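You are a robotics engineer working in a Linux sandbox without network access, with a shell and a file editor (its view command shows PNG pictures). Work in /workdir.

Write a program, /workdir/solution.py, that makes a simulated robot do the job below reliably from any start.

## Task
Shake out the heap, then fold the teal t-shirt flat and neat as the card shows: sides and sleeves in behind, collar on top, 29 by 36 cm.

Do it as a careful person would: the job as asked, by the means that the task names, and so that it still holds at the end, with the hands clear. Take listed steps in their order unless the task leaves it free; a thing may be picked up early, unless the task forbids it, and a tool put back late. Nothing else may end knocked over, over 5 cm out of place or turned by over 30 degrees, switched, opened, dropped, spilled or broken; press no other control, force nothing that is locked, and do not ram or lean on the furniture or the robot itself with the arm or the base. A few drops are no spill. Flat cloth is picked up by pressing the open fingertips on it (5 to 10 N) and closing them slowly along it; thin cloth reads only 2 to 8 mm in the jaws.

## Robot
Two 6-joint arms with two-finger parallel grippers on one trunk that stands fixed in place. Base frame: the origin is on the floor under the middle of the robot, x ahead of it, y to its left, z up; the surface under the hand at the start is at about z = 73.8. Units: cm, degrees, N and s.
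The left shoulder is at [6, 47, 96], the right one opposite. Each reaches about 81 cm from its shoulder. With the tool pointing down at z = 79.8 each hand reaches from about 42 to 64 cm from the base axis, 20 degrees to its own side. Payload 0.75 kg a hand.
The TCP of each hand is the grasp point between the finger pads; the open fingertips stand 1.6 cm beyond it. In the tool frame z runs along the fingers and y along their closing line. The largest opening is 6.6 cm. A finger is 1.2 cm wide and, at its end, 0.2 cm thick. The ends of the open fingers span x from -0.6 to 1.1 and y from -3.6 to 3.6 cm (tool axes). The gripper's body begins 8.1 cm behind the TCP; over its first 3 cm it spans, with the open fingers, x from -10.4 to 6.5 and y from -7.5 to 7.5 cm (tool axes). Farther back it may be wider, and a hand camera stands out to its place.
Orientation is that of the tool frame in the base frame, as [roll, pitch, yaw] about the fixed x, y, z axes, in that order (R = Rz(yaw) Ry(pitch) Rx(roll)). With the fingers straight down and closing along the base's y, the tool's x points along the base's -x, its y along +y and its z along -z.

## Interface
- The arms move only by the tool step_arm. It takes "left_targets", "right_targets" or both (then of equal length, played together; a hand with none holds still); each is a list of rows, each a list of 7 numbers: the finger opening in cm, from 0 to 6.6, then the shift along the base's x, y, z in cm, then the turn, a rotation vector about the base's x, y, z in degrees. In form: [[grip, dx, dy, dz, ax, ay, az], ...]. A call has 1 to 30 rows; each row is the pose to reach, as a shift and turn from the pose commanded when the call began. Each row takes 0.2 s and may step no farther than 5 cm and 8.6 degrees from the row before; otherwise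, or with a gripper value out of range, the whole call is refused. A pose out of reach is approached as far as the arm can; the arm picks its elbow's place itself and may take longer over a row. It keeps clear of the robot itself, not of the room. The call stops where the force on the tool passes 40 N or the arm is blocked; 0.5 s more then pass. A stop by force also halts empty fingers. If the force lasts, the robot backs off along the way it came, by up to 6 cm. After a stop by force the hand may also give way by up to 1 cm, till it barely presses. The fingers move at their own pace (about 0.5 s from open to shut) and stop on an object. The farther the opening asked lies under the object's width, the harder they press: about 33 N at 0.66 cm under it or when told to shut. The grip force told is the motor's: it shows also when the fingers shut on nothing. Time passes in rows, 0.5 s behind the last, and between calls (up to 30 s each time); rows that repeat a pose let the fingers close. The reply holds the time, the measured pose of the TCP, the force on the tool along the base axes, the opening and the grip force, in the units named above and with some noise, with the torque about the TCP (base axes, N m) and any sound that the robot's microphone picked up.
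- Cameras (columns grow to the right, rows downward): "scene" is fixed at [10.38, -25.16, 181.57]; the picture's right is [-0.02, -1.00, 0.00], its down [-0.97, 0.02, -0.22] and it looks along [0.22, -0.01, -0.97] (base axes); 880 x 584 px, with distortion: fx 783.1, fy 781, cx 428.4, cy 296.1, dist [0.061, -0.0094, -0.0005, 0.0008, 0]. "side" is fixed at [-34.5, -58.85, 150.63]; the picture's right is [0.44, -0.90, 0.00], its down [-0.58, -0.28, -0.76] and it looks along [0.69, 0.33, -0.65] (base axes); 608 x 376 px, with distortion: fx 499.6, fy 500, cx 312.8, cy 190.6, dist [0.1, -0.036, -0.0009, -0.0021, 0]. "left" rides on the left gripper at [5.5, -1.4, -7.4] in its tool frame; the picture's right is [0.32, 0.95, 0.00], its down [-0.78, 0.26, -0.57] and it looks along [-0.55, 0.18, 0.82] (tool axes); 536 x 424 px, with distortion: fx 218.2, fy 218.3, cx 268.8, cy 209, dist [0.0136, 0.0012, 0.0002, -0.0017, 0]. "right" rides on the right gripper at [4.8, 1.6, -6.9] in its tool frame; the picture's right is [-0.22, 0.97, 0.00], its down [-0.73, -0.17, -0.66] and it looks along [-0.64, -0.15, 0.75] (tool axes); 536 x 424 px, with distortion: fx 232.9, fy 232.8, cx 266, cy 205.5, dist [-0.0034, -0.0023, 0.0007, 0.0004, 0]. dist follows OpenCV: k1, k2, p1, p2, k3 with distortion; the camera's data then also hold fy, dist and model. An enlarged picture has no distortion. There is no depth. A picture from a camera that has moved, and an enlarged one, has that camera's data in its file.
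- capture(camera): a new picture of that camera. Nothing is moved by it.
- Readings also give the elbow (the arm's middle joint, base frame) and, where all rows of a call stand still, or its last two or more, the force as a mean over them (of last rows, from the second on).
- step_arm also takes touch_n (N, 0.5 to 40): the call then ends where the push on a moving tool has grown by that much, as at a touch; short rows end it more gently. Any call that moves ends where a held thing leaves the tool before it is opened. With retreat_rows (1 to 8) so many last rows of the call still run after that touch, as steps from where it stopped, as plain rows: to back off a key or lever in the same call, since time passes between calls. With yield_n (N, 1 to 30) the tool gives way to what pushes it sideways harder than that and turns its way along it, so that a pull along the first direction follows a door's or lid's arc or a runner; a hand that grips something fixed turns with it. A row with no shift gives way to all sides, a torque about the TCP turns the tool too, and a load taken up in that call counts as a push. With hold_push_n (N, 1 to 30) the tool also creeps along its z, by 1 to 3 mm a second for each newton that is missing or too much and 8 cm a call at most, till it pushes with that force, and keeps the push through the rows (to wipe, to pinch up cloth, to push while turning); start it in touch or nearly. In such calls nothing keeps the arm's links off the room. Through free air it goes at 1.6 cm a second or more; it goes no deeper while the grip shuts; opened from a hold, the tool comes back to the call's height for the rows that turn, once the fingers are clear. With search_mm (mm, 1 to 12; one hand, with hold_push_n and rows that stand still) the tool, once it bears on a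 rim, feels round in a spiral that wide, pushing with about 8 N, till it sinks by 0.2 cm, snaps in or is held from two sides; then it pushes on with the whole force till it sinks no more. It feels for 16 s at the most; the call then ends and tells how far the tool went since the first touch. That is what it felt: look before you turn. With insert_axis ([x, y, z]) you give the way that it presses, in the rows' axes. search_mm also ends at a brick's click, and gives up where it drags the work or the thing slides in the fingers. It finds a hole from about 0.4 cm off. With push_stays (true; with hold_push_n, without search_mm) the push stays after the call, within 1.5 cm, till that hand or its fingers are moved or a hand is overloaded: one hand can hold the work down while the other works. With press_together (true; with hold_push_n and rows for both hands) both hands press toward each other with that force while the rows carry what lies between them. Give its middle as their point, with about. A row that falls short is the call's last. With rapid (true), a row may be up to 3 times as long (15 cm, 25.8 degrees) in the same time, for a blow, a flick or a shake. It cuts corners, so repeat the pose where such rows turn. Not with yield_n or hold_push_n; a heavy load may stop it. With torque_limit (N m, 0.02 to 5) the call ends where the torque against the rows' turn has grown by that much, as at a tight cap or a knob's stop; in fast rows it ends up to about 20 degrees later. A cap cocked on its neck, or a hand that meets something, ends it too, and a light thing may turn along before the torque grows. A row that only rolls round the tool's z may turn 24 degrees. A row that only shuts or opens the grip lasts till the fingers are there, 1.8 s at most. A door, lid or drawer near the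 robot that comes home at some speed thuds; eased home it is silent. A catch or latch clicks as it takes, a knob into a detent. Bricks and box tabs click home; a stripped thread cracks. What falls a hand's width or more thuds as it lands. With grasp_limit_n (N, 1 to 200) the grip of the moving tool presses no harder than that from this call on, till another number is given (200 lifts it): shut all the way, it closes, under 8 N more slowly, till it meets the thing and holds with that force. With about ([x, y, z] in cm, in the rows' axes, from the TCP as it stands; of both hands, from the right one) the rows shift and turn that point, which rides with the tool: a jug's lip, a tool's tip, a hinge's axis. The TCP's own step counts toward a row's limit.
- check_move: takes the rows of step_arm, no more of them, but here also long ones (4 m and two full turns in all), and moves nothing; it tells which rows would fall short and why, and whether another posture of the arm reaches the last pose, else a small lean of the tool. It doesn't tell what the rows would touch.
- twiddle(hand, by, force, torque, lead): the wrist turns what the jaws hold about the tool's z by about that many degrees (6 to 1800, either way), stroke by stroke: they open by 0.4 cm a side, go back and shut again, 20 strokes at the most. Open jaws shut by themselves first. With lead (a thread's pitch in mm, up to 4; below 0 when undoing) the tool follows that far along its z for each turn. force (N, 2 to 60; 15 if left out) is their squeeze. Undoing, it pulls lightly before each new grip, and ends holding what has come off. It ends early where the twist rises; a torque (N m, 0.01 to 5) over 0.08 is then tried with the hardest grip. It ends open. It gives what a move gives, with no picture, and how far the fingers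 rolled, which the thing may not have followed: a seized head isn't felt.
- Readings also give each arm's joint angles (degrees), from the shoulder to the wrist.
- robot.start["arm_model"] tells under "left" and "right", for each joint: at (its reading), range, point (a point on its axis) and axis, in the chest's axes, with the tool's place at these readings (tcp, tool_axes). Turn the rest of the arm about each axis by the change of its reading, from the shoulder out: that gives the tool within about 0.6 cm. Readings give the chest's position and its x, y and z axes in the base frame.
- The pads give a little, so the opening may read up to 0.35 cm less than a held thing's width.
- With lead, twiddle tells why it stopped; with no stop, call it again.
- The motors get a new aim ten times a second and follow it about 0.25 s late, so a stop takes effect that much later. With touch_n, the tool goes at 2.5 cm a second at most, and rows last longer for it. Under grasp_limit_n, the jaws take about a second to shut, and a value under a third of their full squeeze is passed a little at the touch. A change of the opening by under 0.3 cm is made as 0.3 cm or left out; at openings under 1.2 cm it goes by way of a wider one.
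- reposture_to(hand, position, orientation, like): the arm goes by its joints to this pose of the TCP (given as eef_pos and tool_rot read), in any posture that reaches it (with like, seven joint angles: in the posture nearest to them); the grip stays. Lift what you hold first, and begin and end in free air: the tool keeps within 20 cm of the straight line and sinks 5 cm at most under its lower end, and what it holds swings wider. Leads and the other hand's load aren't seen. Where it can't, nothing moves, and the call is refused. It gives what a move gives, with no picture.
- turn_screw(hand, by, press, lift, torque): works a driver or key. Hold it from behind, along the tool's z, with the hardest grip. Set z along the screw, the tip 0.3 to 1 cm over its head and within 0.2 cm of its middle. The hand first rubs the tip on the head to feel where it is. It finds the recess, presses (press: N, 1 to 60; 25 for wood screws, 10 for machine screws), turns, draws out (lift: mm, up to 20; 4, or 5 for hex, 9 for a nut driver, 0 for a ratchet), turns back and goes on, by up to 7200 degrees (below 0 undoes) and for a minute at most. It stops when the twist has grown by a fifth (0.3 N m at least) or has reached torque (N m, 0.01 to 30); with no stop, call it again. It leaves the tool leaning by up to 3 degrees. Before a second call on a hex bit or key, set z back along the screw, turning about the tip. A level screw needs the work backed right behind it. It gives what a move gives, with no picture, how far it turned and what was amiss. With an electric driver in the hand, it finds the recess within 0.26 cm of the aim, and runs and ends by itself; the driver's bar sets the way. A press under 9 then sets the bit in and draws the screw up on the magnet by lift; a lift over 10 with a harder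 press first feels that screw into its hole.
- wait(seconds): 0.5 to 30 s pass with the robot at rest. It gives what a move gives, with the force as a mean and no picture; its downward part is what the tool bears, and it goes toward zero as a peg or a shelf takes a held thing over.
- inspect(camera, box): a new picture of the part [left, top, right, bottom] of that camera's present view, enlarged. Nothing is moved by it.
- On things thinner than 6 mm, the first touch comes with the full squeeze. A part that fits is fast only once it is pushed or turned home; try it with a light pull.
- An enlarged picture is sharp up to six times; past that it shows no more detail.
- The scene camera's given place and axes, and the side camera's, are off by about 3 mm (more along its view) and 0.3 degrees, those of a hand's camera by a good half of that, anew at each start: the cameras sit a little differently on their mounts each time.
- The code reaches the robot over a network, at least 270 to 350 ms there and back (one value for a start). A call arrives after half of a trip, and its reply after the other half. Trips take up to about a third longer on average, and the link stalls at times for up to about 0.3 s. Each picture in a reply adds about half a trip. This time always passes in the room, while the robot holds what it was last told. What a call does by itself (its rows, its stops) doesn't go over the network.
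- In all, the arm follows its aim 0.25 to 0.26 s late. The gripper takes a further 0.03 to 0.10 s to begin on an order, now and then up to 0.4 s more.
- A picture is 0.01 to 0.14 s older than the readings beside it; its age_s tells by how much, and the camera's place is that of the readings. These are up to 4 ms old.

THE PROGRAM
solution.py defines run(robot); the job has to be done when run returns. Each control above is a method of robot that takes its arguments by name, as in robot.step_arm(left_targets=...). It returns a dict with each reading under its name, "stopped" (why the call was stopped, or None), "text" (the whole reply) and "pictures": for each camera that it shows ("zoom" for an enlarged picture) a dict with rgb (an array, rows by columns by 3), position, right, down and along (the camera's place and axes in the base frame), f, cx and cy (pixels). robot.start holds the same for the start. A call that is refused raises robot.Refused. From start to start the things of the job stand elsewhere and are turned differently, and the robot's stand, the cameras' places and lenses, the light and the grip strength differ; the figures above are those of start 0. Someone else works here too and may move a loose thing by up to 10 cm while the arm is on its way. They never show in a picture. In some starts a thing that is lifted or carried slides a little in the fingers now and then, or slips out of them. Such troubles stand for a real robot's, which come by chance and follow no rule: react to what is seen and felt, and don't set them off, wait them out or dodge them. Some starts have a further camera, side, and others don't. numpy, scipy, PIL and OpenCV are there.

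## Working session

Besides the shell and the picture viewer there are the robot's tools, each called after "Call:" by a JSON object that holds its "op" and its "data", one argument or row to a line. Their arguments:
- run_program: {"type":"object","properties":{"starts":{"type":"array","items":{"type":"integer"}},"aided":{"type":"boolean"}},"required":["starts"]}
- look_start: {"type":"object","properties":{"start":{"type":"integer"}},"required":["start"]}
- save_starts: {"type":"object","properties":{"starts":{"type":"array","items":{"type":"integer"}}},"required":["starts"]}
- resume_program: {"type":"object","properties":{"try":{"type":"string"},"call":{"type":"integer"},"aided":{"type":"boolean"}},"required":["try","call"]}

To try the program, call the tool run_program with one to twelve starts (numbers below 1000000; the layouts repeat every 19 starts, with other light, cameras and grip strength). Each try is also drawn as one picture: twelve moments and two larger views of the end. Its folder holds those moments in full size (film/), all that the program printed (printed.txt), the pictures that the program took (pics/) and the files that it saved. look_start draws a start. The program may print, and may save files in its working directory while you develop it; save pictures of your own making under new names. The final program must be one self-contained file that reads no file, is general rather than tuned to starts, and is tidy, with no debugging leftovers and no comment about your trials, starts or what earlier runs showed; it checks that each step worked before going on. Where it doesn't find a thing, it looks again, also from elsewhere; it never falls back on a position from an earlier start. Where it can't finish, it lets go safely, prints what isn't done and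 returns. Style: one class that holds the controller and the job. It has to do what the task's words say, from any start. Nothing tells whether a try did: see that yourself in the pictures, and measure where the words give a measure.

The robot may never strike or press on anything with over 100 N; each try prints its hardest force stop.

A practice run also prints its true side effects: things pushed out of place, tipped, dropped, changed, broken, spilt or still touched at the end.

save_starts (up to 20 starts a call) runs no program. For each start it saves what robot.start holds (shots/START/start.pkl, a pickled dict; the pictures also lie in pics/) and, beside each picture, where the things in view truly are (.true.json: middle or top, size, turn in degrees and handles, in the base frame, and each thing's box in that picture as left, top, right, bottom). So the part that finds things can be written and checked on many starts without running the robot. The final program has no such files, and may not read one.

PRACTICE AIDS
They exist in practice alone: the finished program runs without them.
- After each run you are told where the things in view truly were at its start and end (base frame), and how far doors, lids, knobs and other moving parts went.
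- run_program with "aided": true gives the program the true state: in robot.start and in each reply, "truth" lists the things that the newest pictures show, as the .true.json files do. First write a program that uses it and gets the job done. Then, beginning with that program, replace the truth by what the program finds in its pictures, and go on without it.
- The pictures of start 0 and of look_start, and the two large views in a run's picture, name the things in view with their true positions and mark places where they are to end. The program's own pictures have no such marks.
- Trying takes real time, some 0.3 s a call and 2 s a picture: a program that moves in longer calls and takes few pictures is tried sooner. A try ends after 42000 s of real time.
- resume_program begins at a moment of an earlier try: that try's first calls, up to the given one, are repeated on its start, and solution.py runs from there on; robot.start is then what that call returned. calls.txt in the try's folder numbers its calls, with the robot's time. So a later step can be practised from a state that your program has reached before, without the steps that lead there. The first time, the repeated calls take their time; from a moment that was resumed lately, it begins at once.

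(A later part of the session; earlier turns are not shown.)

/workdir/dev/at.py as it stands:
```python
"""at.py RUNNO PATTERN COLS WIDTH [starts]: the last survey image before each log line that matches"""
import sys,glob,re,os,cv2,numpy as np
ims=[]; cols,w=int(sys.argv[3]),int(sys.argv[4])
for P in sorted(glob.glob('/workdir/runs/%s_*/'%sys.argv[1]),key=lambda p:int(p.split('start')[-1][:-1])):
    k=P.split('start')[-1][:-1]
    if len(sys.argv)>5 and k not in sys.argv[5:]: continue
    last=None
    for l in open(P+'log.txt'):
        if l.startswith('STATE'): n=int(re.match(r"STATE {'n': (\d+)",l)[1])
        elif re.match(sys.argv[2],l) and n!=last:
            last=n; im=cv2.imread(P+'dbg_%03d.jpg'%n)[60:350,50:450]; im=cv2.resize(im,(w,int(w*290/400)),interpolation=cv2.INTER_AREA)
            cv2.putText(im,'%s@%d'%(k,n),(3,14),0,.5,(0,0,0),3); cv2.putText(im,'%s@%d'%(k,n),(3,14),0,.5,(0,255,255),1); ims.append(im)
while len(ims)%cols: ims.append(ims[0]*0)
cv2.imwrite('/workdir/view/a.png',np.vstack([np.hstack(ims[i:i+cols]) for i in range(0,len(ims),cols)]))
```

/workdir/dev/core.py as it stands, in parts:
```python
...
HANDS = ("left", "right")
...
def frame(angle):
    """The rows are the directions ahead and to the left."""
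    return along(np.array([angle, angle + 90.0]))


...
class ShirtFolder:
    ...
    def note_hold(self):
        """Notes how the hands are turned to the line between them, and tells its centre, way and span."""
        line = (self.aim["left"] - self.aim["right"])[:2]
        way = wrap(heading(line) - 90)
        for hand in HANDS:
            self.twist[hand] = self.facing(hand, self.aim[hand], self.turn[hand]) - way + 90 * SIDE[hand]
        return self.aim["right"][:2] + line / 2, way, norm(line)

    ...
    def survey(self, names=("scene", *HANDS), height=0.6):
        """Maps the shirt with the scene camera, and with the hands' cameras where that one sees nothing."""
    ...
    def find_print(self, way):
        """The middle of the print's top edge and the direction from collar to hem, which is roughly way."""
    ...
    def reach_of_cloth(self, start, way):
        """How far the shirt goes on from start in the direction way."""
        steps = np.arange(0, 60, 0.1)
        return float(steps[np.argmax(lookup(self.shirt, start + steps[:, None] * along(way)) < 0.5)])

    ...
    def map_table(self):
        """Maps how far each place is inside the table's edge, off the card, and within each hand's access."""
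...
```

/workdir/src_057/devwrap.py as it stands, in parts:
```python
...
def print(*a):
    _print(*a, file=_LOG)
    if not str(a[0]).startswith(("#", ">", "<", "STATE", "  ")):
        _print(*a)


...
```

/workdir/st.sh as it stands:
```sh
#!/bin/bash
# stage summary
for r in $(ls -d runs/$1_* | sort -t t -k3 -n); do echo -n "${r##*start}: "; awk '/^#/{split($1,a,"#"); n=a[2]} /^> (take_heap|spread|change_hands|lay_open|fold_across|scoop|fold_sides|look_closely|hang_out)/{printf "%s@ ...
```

View /workdir/view/a.png

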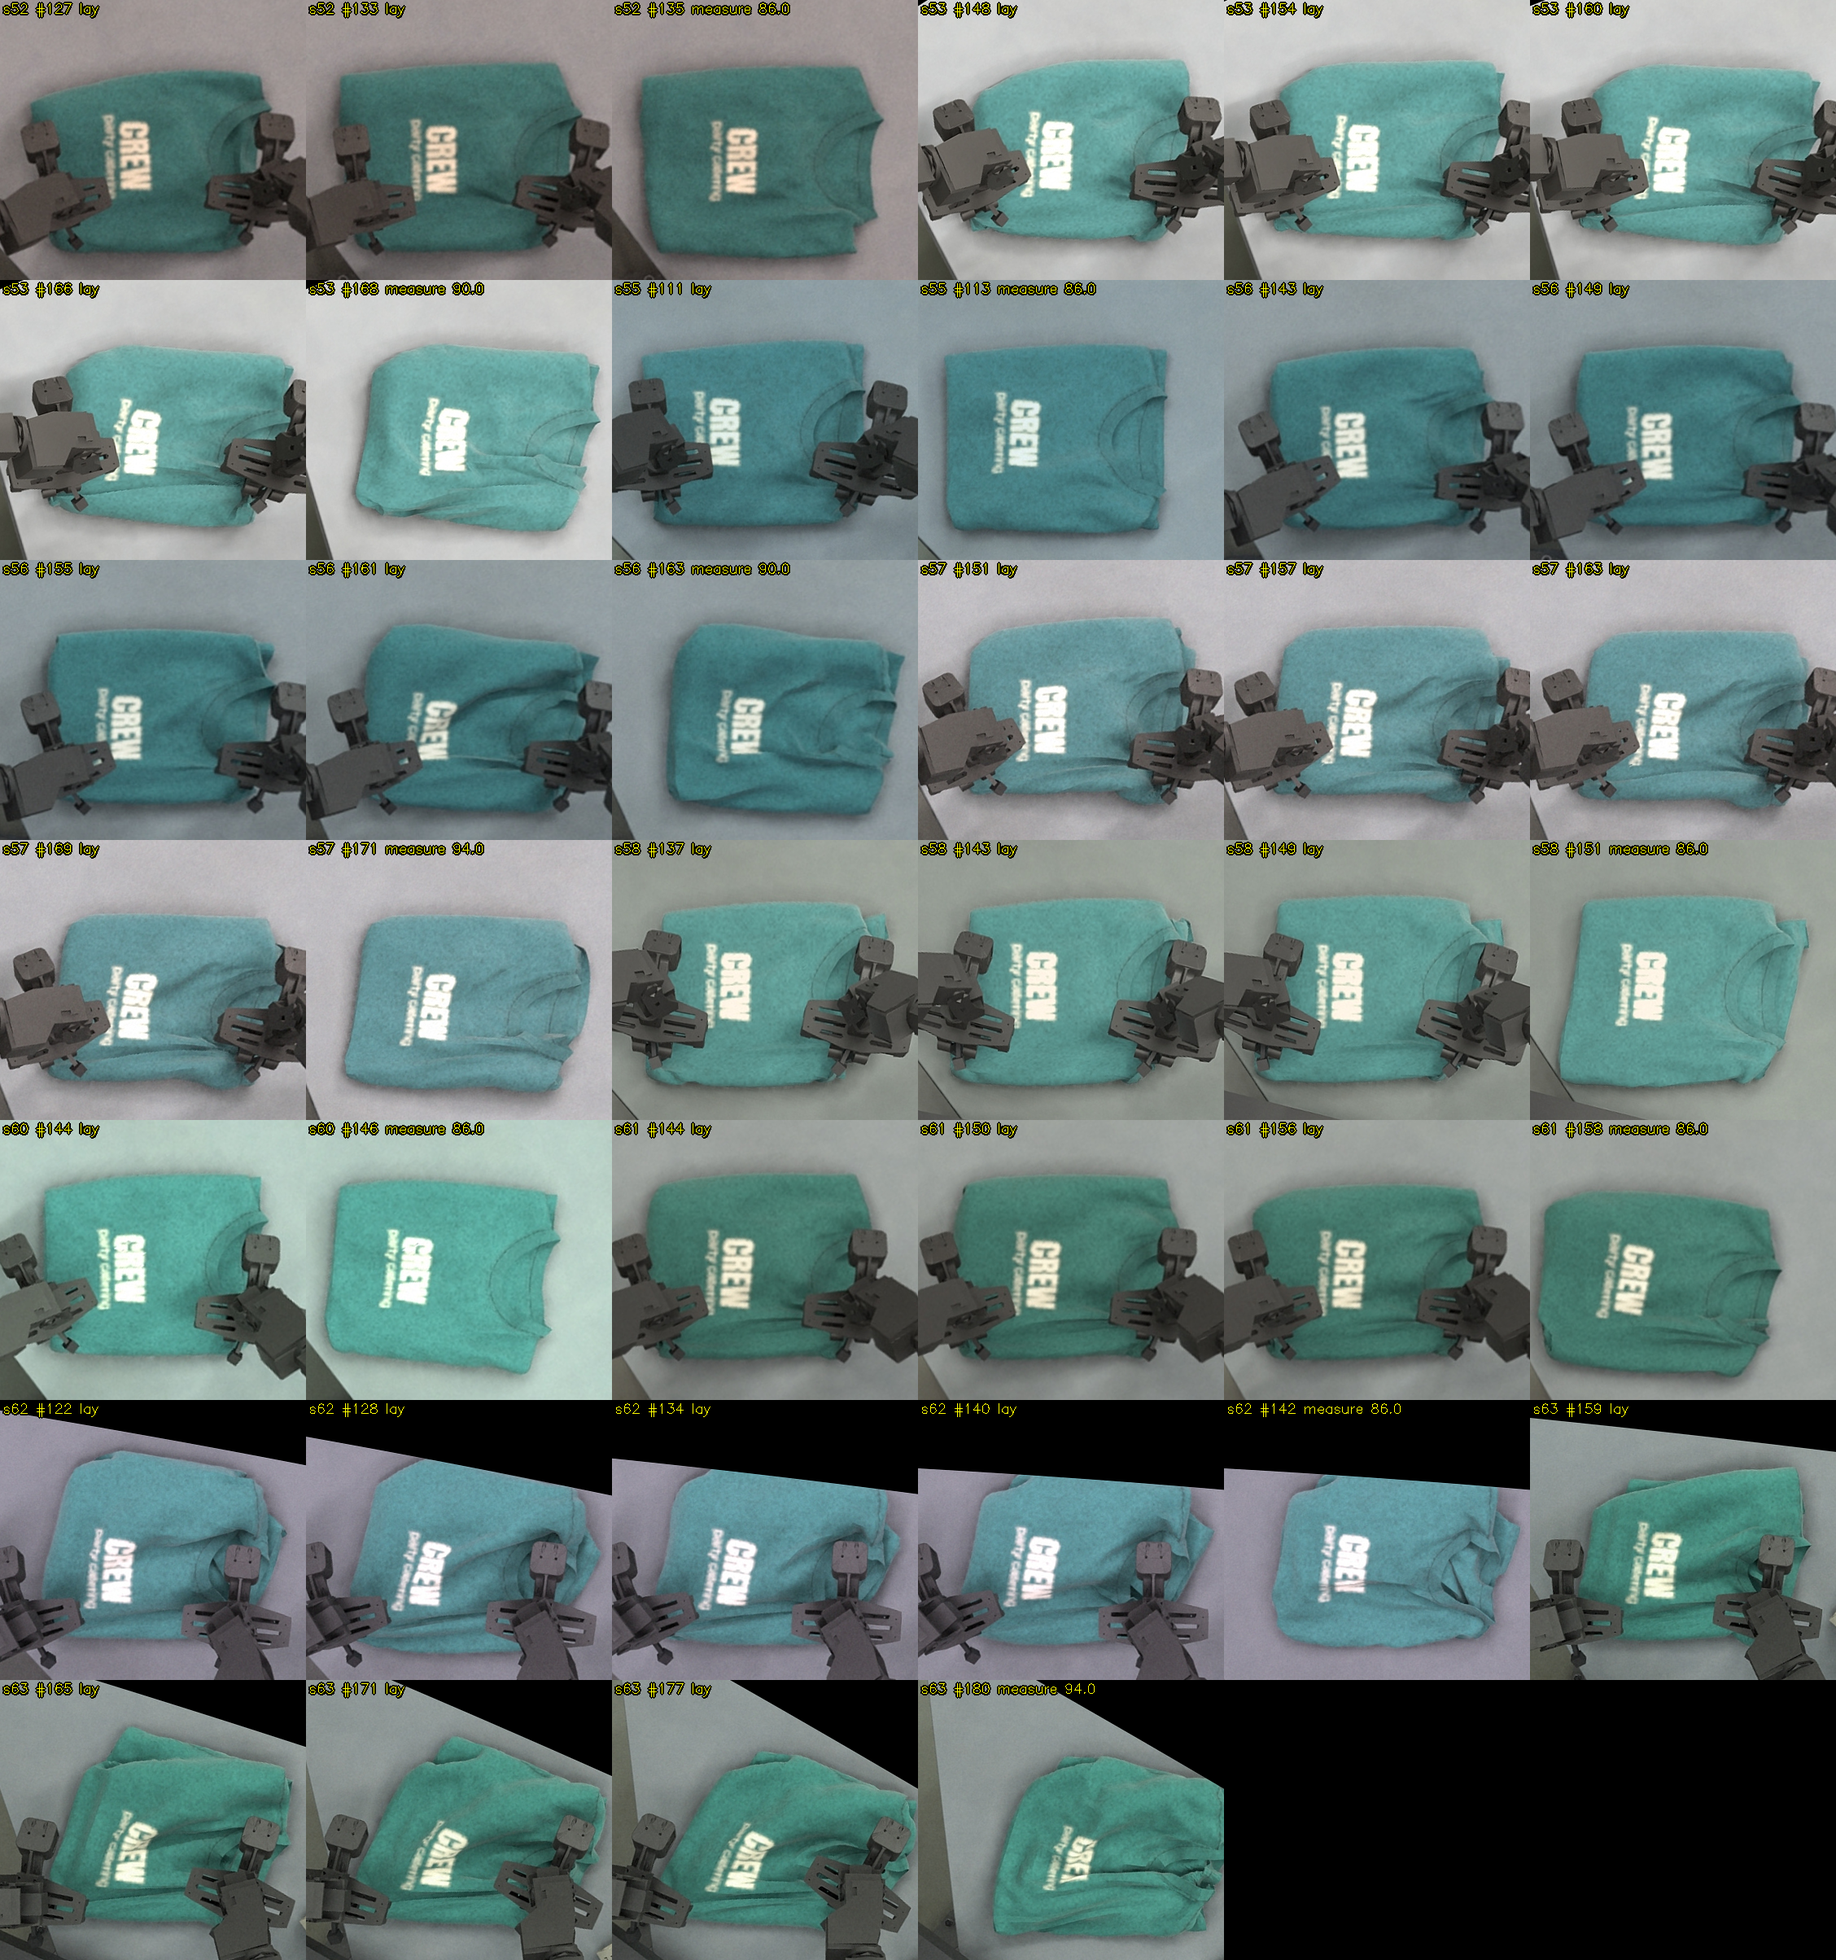

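```bash
cd /workdir; grep -n -A12 "def lay_sides" src_056/e_fold.py | tail -8; cat > dev/t_near.py <<'E'
import sys,pickle,glob,re; sys.path.insert(0,'/workdir/dev')
from core import *
class Fake:
    Refused=Exception
    def __init__(s,rd,cam): s.start=rd; s.cam=cam
    def capture(s,camera): return {**s.start,'pictures':{camera:s.cam}}
def load(f):
    rd,truth,st,cam=pickle.load(open(f,'rb')); cam['rgb']=cv2.imdecode(cam['rgb'],1)[...,::-1].copy()
    s=ShirtFolder(Fake(rd,cam)); s.__dict__.update(st); s.map_table(); s.truth=truth; return s
if __name__=='__main__':
  for P in [p for r in sys.argv[1:] for p in sorted(glob.glob('/workdir/runs/%s*/'%r))]:
    tag=None
    for l in open(P+'log.txt'):
        if l.startswith('> lay_sides'): tag=l[12:50].strip()
        m=re.match(r'#(\d+) scene [^!]*$',l)
        if m and tag:
            s=load(P+'cap_%03d_scene.pkl'%int(m[1])); s.survey(['scene'],1.5); c,way,span=s.note_hold()
            f=s.find_print(way+90)
            if f:
                p=frame(way)@(f[0]-c)
                near=[s.reach_of_cloth(c+[3,a]@frame(way),way+180)-3 for a in (5,0,-5)]
                far=[s.reach_of_cloth(c+[18,a]@frame(way),way)+18 for a in (11,0,-7)]
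                print(P.split('/')[-2],'%-30s'%tag[:30],'print %.1f ang %.1f'%(p[0],f[1]-way-90),'near',np.round(near,1),'far',np.round(far,1),'z',[round(s.aim[h][2]-s.table,1) for h in HANDS])
            tag=None
E
python3 dev/t_near.py 056 057
```

```text
57-
58-        self.move(*self.sweep(edge, way, *[(-9, height, span, 7) for height in (55, 51, 57)], flare=FLARE), {"rows": 2},
59-                  *self.sweep(edge, way, (-9, 51, span, 4), (3, 45.5, span, 4), (16, 37, span, 4), flare=FLARE),
60-                  leg(lambda front: (50 - front, front + 3, span), 3, FLARE))
61-        self.move(leg(lambda front: (48.5 - 1.5 * front, 14, span), 3.5, FLARE / 2),
62-                  leg(lambda front: (49.4 - 2 * front, 3, span - 1), 2.5, 0))
63-        self.check_hold()
64-        self.survey(["scene"], 1.5)
056_start41 {'left': 26.7, 'right': 24.6}  print 9.1 ang -2.5 near [ 3.7  4.1 -3. ] far [22.6 23.9 23.5] z [np.float64(2.7), np.float64(3.8)]
056_start42 {'left': 26.7, 'right': 24.6}  print 8.9 ang -2.5 near [4.6 4.5 4.1] far [22.6 24.2 24.4] z [np.float64(2.7), np.float64(3.7)]
056_start43 {'left': 26.7, 'right': 24.6}  print 9.1 ang -3.0 near [5.6 5.3 4.8] far [24.  25.2 25. ] z [np.float64(3.0), np.float64(3.4)]
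056_start45 {'left': 26.7, 'right': 24.6}  print 11.2 ang 4.0 near [ 6.1  5.8 -3. ] far [18.  25.2 18. ] z [np.float64(2.8), np.float64(3.5)]
056_start46 {'left': 26.7, 'right': 24.6}  print 9.6 ang -2.5 near [3.5 3.3 2.8] far [20.2 21.9 22.9] z [np.float64(2.8), np.float64(3.5)]
056_start49 {'left': 26.7, 'right': 24.6}  print 8.8 ang -3.0 near [ 0.7  0.2 -3. ] far [25.  26.8 26. ] z [np.float64(2.5), np.float64(3.4)]
056_start49 {'left': np.float64(23.5999999 print 9.2 ang 1.0 near [ 1.1  0.4 -3. ] far [22.3 24.8 24.3] z [np.float64(2.5), np.float64(3.3)]
056_start50 {'left': 26.7, 'right': 24.6}  print 11.6 ang -2.5 near [ 5.9  5.2 -3. ] far [23.8 24.6 24.3] z [np.float64(2.7), np.float64(3.5)]
056_start51 {'left': 26.7, 'right': 24.6}  print 11.5 ang -0.5 near [4.8 4.  3.5] far [20.9 22.2 23.3] z [np.float64(2.5), np.float64(3.4)]
057_start52 [26.2 23.9  4.5]               print 9.4 ang 2.0 near [-3.   5.8  5.7] far [19.6 21.9 22.4] z [np.float64(3.0), np.float64(3.1)]
057_start52 [28.7 24.7  3.6]               print 8.8 ang 1.5 near [-3.   5.4  5.4] far [22.1 23.3 23.4] z [np.float64(3.0), np.float64(3.0)]
057_start53 [26.2 23.9  4.5]               print 9.2 ang -3.0 near [-3.   3.3  3.5] far [19.5 23.5 23.9] z [np.float64(1.8), np.float64(2.9)]
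057_start53 [27.4 23.   5.7]               print 8.8 ang -3.5 near [-3.   3.3  3.4] far [20.7 23.5 23.5] z [np.float64(2.0), np.float64(3.1)]
057_start53 [27.1 21.9  7.3]               print 8.4 ang -6.5 near [-3.   3.4  4. ] far [18.  23.1 22.8] z [np.float64(2.9), np.float64(3.7)]
057_start53 [26.8 21.4  8. ]               print 7.9 ang -10.5 near [-3.   3.9  4.4] far [18.  23.  22.4] z [np.float64(3.0), np.float64(3.6)]
057_start56 [26.2 23.9  4.5]               print 7.9 ang 3.5 near [-3.   5.1  4.9] far [20.8 22.5 22.7] z [np.float64(2.7), np.float64(2.9)]
057_start56 [26.5 23.1  5.1]               print 7.7 ang 1.5 near [-3.   4.7  4.7] far [22.1 22.9 22.9] z [np.float64(2.6), np.float64(2.9)]
057_start56 [25.9 22.   6.3]               print 7.4 ang 0.0 near [-3.   4.4  4.5] far [21.9 22.4 22.3] z [np.float64(2.5), np.float64(3.6)]
057_start56 [25.3 21.3  8. ]               print 6.7 ang -9.5 near [-3.   5.3  5.4] far [20.2 22.6 21.2] z [np.float64(3.3), np.float64(3.6)]
057_start57 [26.2 23.9  4.5]               print 8.6 ang -1.5 near [-3.   2.5  2.4] far [21.4 23.6 24.1] z [np.float64(2.0), np.float64(2.8)]
057_start57 [26.1 22.6  6.9]               print 8.0 ang -5.5 near [-3.   2.7  2.6] far [20.8 22.8 23. ] z [np.float64(2.0), np.float64(3.6)]
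057_start57 [25.5 22.   8. ]               print 7.5 ang -6.5 near [-3.   3.6  3.3] far [18.  22.2 22.1] z [np.float64(2.7), np.float64(3.6)]
057_start57 [25.2 21.4  8. ]               print 7.4 ang -7.5 near [-3.   3.7  3.2] far [18.  21.6 21.7] z [np.float64(2.8), np.float64(3.6)]
057_start58 [26.2 23.9  4.5]               print 10.8 ang -0.5 near [4.7 4.8 4.3] far [18.  23.5 23.7] z [np.float64(2.8), np.float64(3.5)]
057_start58 [28.1 24.7  3.2]               print 10.8 ang -0.5 near [4.6 4.5 4.2] far [18.  24.  24.1] z [np.float64(3.0), np.float64(3.1)]
057_start58 [29.5 25.   2. ]               print 10.7 ang 0.0 near [4.  3.9 3.5] far [18.  24.7 24.6] z [np.float64(3.1), np.float64(3.0)]
057_start60 [26.2 23.9  4.5]               print 10.4 ang 1.0 near [3. 3. 3.] far [23.3 24.7 24.8] z [np.float64(2.6), np.float64(3.3)]
057_start61 [26.2 23.9  4.5]               print 9.6 ang -3.5 near [-2.5  3.5  3.1] far [23.9 24.9 25. ] z [np.float64(2.6), np.float64(3.0)]
057_start61 [25.5 22.7  5.3]               print 9.3 ang -5.0 near [-3.   3.4  2.8] far [24.  24.7 24.8] z [np.float64(2.7), np.float64(3.0)]
057_start61 [24.7 21.6  6.1]               print 9.4 ang -4.0 near [-3.   3.5  3.2] far [22.3 23.1 23.4] z [np.float64(2.6), np.float64(3.4)]
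057_start62 [26.2 23.9  4.5]               print 6.6 ang -5.0 near [3.6 3.6 2.9] far [21.8 24.6 23.4] z [np.float64(2.5), np.float64(3.0)]
057_start62 [24.1 21.6  7.6]               print 5.9 ang -14.0 near [5.9 6.  0.3] far [19.9 23.3 22. ] z [np.float64(3.1), np.float64(3.5)]
057_start62 [22.8 21.6  8. ]               print 6.1 ang -10.5 near [4.3 4.6 0.1] far [20.1 21.6 20.7] z [np.float64(3.1), np.float64(3.5)]
057_start62 [22.2 21.6  8. ]               print 6.8 ang -9.5 near [4.5 4.5 1.2] far [18.4 21.1 20.6] z [np.float64(3.0), np.float64(3.7)]
057_start63 [26.2 23.9  4.5]               print 7.4 ang -8.0 near [ 3.9  4.  -2.9] far [18.  20.7 21.9] z [np.float64(2.8), np.float64(2.7)]
057_start63 [28.6 23.2  6.8]               print 5.8 ang -19.5 near [ 3.8  4.  -2.5] far [18.  25.2 23.4] z [np.float64(3.5), np.float64(3.6)]
057_start63 [28.2 21.   8. ]               print 4.8 ang -24.5 near [ 4.2  4.4 -2. ] far [18.  24.2 22.5] z [np.float64(3.4), np.float64(3.5)]
057_start63 [29.3 19.9  8. ]               print 4.3 ang -26.5 near [ 4.2  4.6 -0.3] far [18.  21.6 21.5] z [np.float64(3.6), np.float64(3.4)]
```

```bash
cd /workdir; ./st.sh 057; ./st.sh 056; python3 dev/at.py 057 '(< corner)' 5 380 54 56 59
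```

```text
52: take_h@5 [39.0] [77.0] spread@39 hang_o@39 [80.47] [True] lay_op@56 hang_o@56 [47.09] change@64 hang_o@79 [51.09] fold_a@92 scoop@102 fold_s@118 END take_h@143 [55.5] [78.0] spread@180 hang_o@180 [81.54] [False] spread@198 hang_o@198 [76.5] [True] lay_op@216 hang_o@216 [47.09] change@224 look_c@239 
53: take_h@5 [35.5] [74.5] spread@41 hang_o@41 [77.79] [False] spread@59 hang_o@59 [76.5] [True] lay_op@77 hang_o@77 [51.09] change@86 hang_o@101 [47.09] fold_a@113 scoop@123 fold_s@139 END take_h@194 [58.0] [76.5] look_c@227 spread@239 hang_o@239 [79.93] 
54: take_h@5 [35.5] [63.0] look_c@35 [59.5] [69.5] look_c@63 spread@71 hang_o@71 [66.75] [False] spread@92 hang_o@92 [59.89] [False] spread@109 hang_o@109 [83.0] [False] lay_op@142 hang_o@142 [43.4] change@149 hang_o@162 [43.4] spread@180 hang_o@180 [46.24] [False] spread@200 hang_o@200 [83.0] [False] SET 
55: take_h@5 [39.5] [71.5] spread@42 hang_o@42 [74.57] [True] lay_op@61 hang_o@61 [51.09] fold_a@74 scoop@86 fold_s@102 END take_h@121 [53.0] [76.0] spread@163 hang_o@163 [79.4] [False] spread@179 hang_o@179 [76.5] [True] lay_op@199 hang_o@199 [51.09] fold_a@212 look_c@219 scoop@230 fold_s@246 
56: take_h@5 [42.5] [77.0] spread@37 hang_o@37 [80.47] [False] spread@55 hang_o@55 [76.5] [True] lay_op@75 hang_o@75 [47.09] change@83 hang_o@98 [47.09] fold_a@110 scoop@120 fold_s@134 END take_h@171 [54.5] [73.5] spread@208 hang_o@208 [76.71] [False] SET 
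57: take_h@5 [39.5] [67.0] [73.5] spread@57 hang_o@57 [83.23] [False] spread@74 hang_o@74 [76.5] [True] lay_op@92 hang_o@92 [51.09] fold_a@105 look_c@114 scoop@125 fold_s@142 END take_h@179 [49.0] [65.0] 
58: take_h@5 [57.5] [79.5] spread@43 hang_o@43 [81.54] [False] spread@61 hang_o@61 [76.5] [True] lay_op@82 hang_o@82 [47.09] fold_a@94 look_c@101 scoop@114 fold_s@128 END take_h@159 [46.5] [78.0] spread@199 hang_o@199 [75.15] [False] spread@214 hang_o@214 [59.89] [False] 
59: take_h@5 [40.5] [61.5] [71.0] spread@57 hang_o@57 [80.32] [False] SET take_h@71 [38.0] [63.5] [63.0] [71.5] spread@137 hang_o@137 [74.57] [True] lay_op@154 hang_o@154 [51.09] change@163 hang_o@176 [47.09] fold_a@188 
60: take_h@5 [32.5] [81.5] spread@37 hang_o@37 [81.54] [False] spread@53 hang_o@53 [76.5] [True] lay_op@71 hang_o@71 [51.09] change@80 hang_o@95 [55.43] fold_a@109 scoop@119 fold_s@135 END take_h@154 [48.0] [74.0] spread@190 hang_o@190 [77.25] [False] spread@206 hang_o@206 [76.5] [True] lay_op@224 hang_o@224 
61: take_h@5 [37.0] [84.0] spread@39 hang_o@39 [81.54] [False] spread@55 hang_o@55 [76.5] [True] lay_op@73 hang_o@73 [51.09] change@82 hang_o@97 [47.09] fold_a@109 scoop@119 fold_s@135 END take_h@185 [53.0] [75.0] spread@220 hang_o@220 [78.32] [False] 
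62: take_h@5 [62.5] [77.0] spread@38 hang_o@38 [80.47] [False] spread@56 hang_o@56 [76.5] [True] lay_op@76 hang_o@76 [51.09] fold_a@89 scoop@99 fold_s@113 END take_h@150 [33.0] [73.0] spread@189 hang_o@189 [76.18] [False] spread@205 hang_o@205 [76.5] [False] 
63: take_h@5 [39.0] [69.0] [64.0] [77.5] spread@64 hang_o@64 [81.01] [False] spread@84 hang_o@84 [76.5] [True] lay_op@105 hang_o@105 [55.43] fold_a@119 scoop@131 fold_s@150 END take_h@206 [51.5] [64.5] 
40: take_h@5 [39.0] [69.0] [67.5] [78.5] spread@69 hang_o@69 [81.54] [False] spread@85 hang_o@85 [70.51] [False] [80.0] spread@112 hang_o@112 [81.54] [False] spread@128 hang_o@128 [70.51] [False] [73.0] spread@155 hang_o@155 [82.65] [False] spread@172 hang_o@172 [70.51] [False] [76.5] spread@201 hang_o@201 [79.93] [False] SET 
41: take_h@5 [38.0] [74.5] spread@39 hang_o@39 [77.79] [False] spread@55 hang_o@55 [76.5] [True] lay_op@75 hang_o@75 [51.09] change@84 hang_o@97 [51.09] spread@119 hang_o@119 [58.72] [False] spread@137 hang_o@137 [83.0] [False] [68.0] [75.0] spread@179 hang_o@179 [72.19] [False] spread@194 hang_o@194 [59.89] [False] [70.0] [77.0] spread@232 hang_o@232 [80.47] [False] spread@248 hang_o@248 [70.51] [True] hang_o@267 [51.09] spread@289 hang_o@289 [73.38] [True] hang_o@310 [51.09] fold_a@323 scoop@333 fold_s@347 END 
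42: take_h@5 [38.5] [71.0] spread@40 hang_o@40 [80.32] [True] lay_op@62 hang_o@62 [51.09] change@71 hang_o@84 [51.09] fold_a@97 scoop@107 fold_s@123 END 
43: take_h@5 [63.0] [69.5] [73.0] spread@54 hang_o@54 [70.21] [True] lay_op@70 hang_o@70 [47.09] change@78 hang_o@93 [51.09] fold_a@106 scoop@116 fold_s@132 END 
44: take_h@5 [36.5] [71.5] spread@37 hang_o@37 [80.91] [False] spread@56 hang_o@56 [76.5] [False] spread@73 hang_o@73 [76.5] [False] [80.0] spread@103 hang_o@103 [75.15] [False] spread@120 hang_o@120 [83.0] [False] [77.5] spread@153 hang_o@153 [74.66] [False] spread@168 hang_o@168 [76.5] [False] [75.0] SET 
45: take_h@5 [57.5] [74.5] spread@39 hang_o@39 [77.79] [False] SET take_h@53 [64.5] [77.0] spread@88 hang_o@88 [80.47] [False] [83.5] spread@115 hang_o@115 [81.54] [False] spread@133 hang_o@133 [76.5] [True] lay_op@151 hang_o@151 [51.09] fold_a@164 scoop@174 fold_s@190 END 
46: take_h@5 [38.0] [75.0] spread@42 hang_o@42 [78.32] [True] lay_op@64 hang_o@64 [70.81] spread@74 hang_o@74 [75.02] [True] hang_o@93 [51.09] fold_a@106 scoop@116 fold_s@130 END 
47: take_h@5 [46.5] [67.0] [70.5] look_c@51 SET take_h@57 [63.0] look_c@72 SET take_h@78 [58.0] [70.5] [73.5] look_c@121 spread@131 hang_o@131 [76.71] [False] spread@149 hang_o@149 [70.51] [False] [69.0] [75.0] look_c@184 spread@192 hang_o@192 [78.32] [False] spread@210 hang_o@210 [70.51] [False] [70.5] [74.0] look_c@244 SET 
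48: take_h@5 [43.5] [65.5] [74.0] spread@52 hang_o@52 [83.82] [False] spread@71 hang_o@71 [76.5] [True] lay_op@89 hang_o@89 [47.09] change@97 hang_o@110 [47.09] spread@129 hang_o@129 [56.48] [False] spread@145 hang_o@145 [76.5] [False] spread@164 hang_o@164 [59.89] [False] spread@178 hang_o@178 [76.5] [True] hang_o@196 [51.09] change@205 hang_o@218 [55.43] fold_a@232 scoop@244 SET 
49: take_h@5 [74.5] spread@27 hang_o@27 [71.69] [False] [86.0] spread@53 hang_o@53 [81.54] [False] spread@69 hang_o@69 [76.5] [True] lay_op@87 hang_o@87 [47.09] fold_a@99 scoop@109 fold_s@123 END 
50: take_h@5 [30.5] [78.0] spread@39 hang_o@39 [81.54] [False] spread@55 hang_o@55 [76.5] [True] lay_op@73 hang_o@73 [47.09] change@81 hang_o@94 [47.09] fold_a@106 scoop@118 fold_s@134 END 
51: take_h@5 [54.0] [80.5] spread@39 hang_o@39 [81.54] [False] spread@62 hang_o@62 [64.98] [True] lay_op@81 hang_o@81 [47.09] fold_a@93 scoop@105 fold_s@121 END 
```

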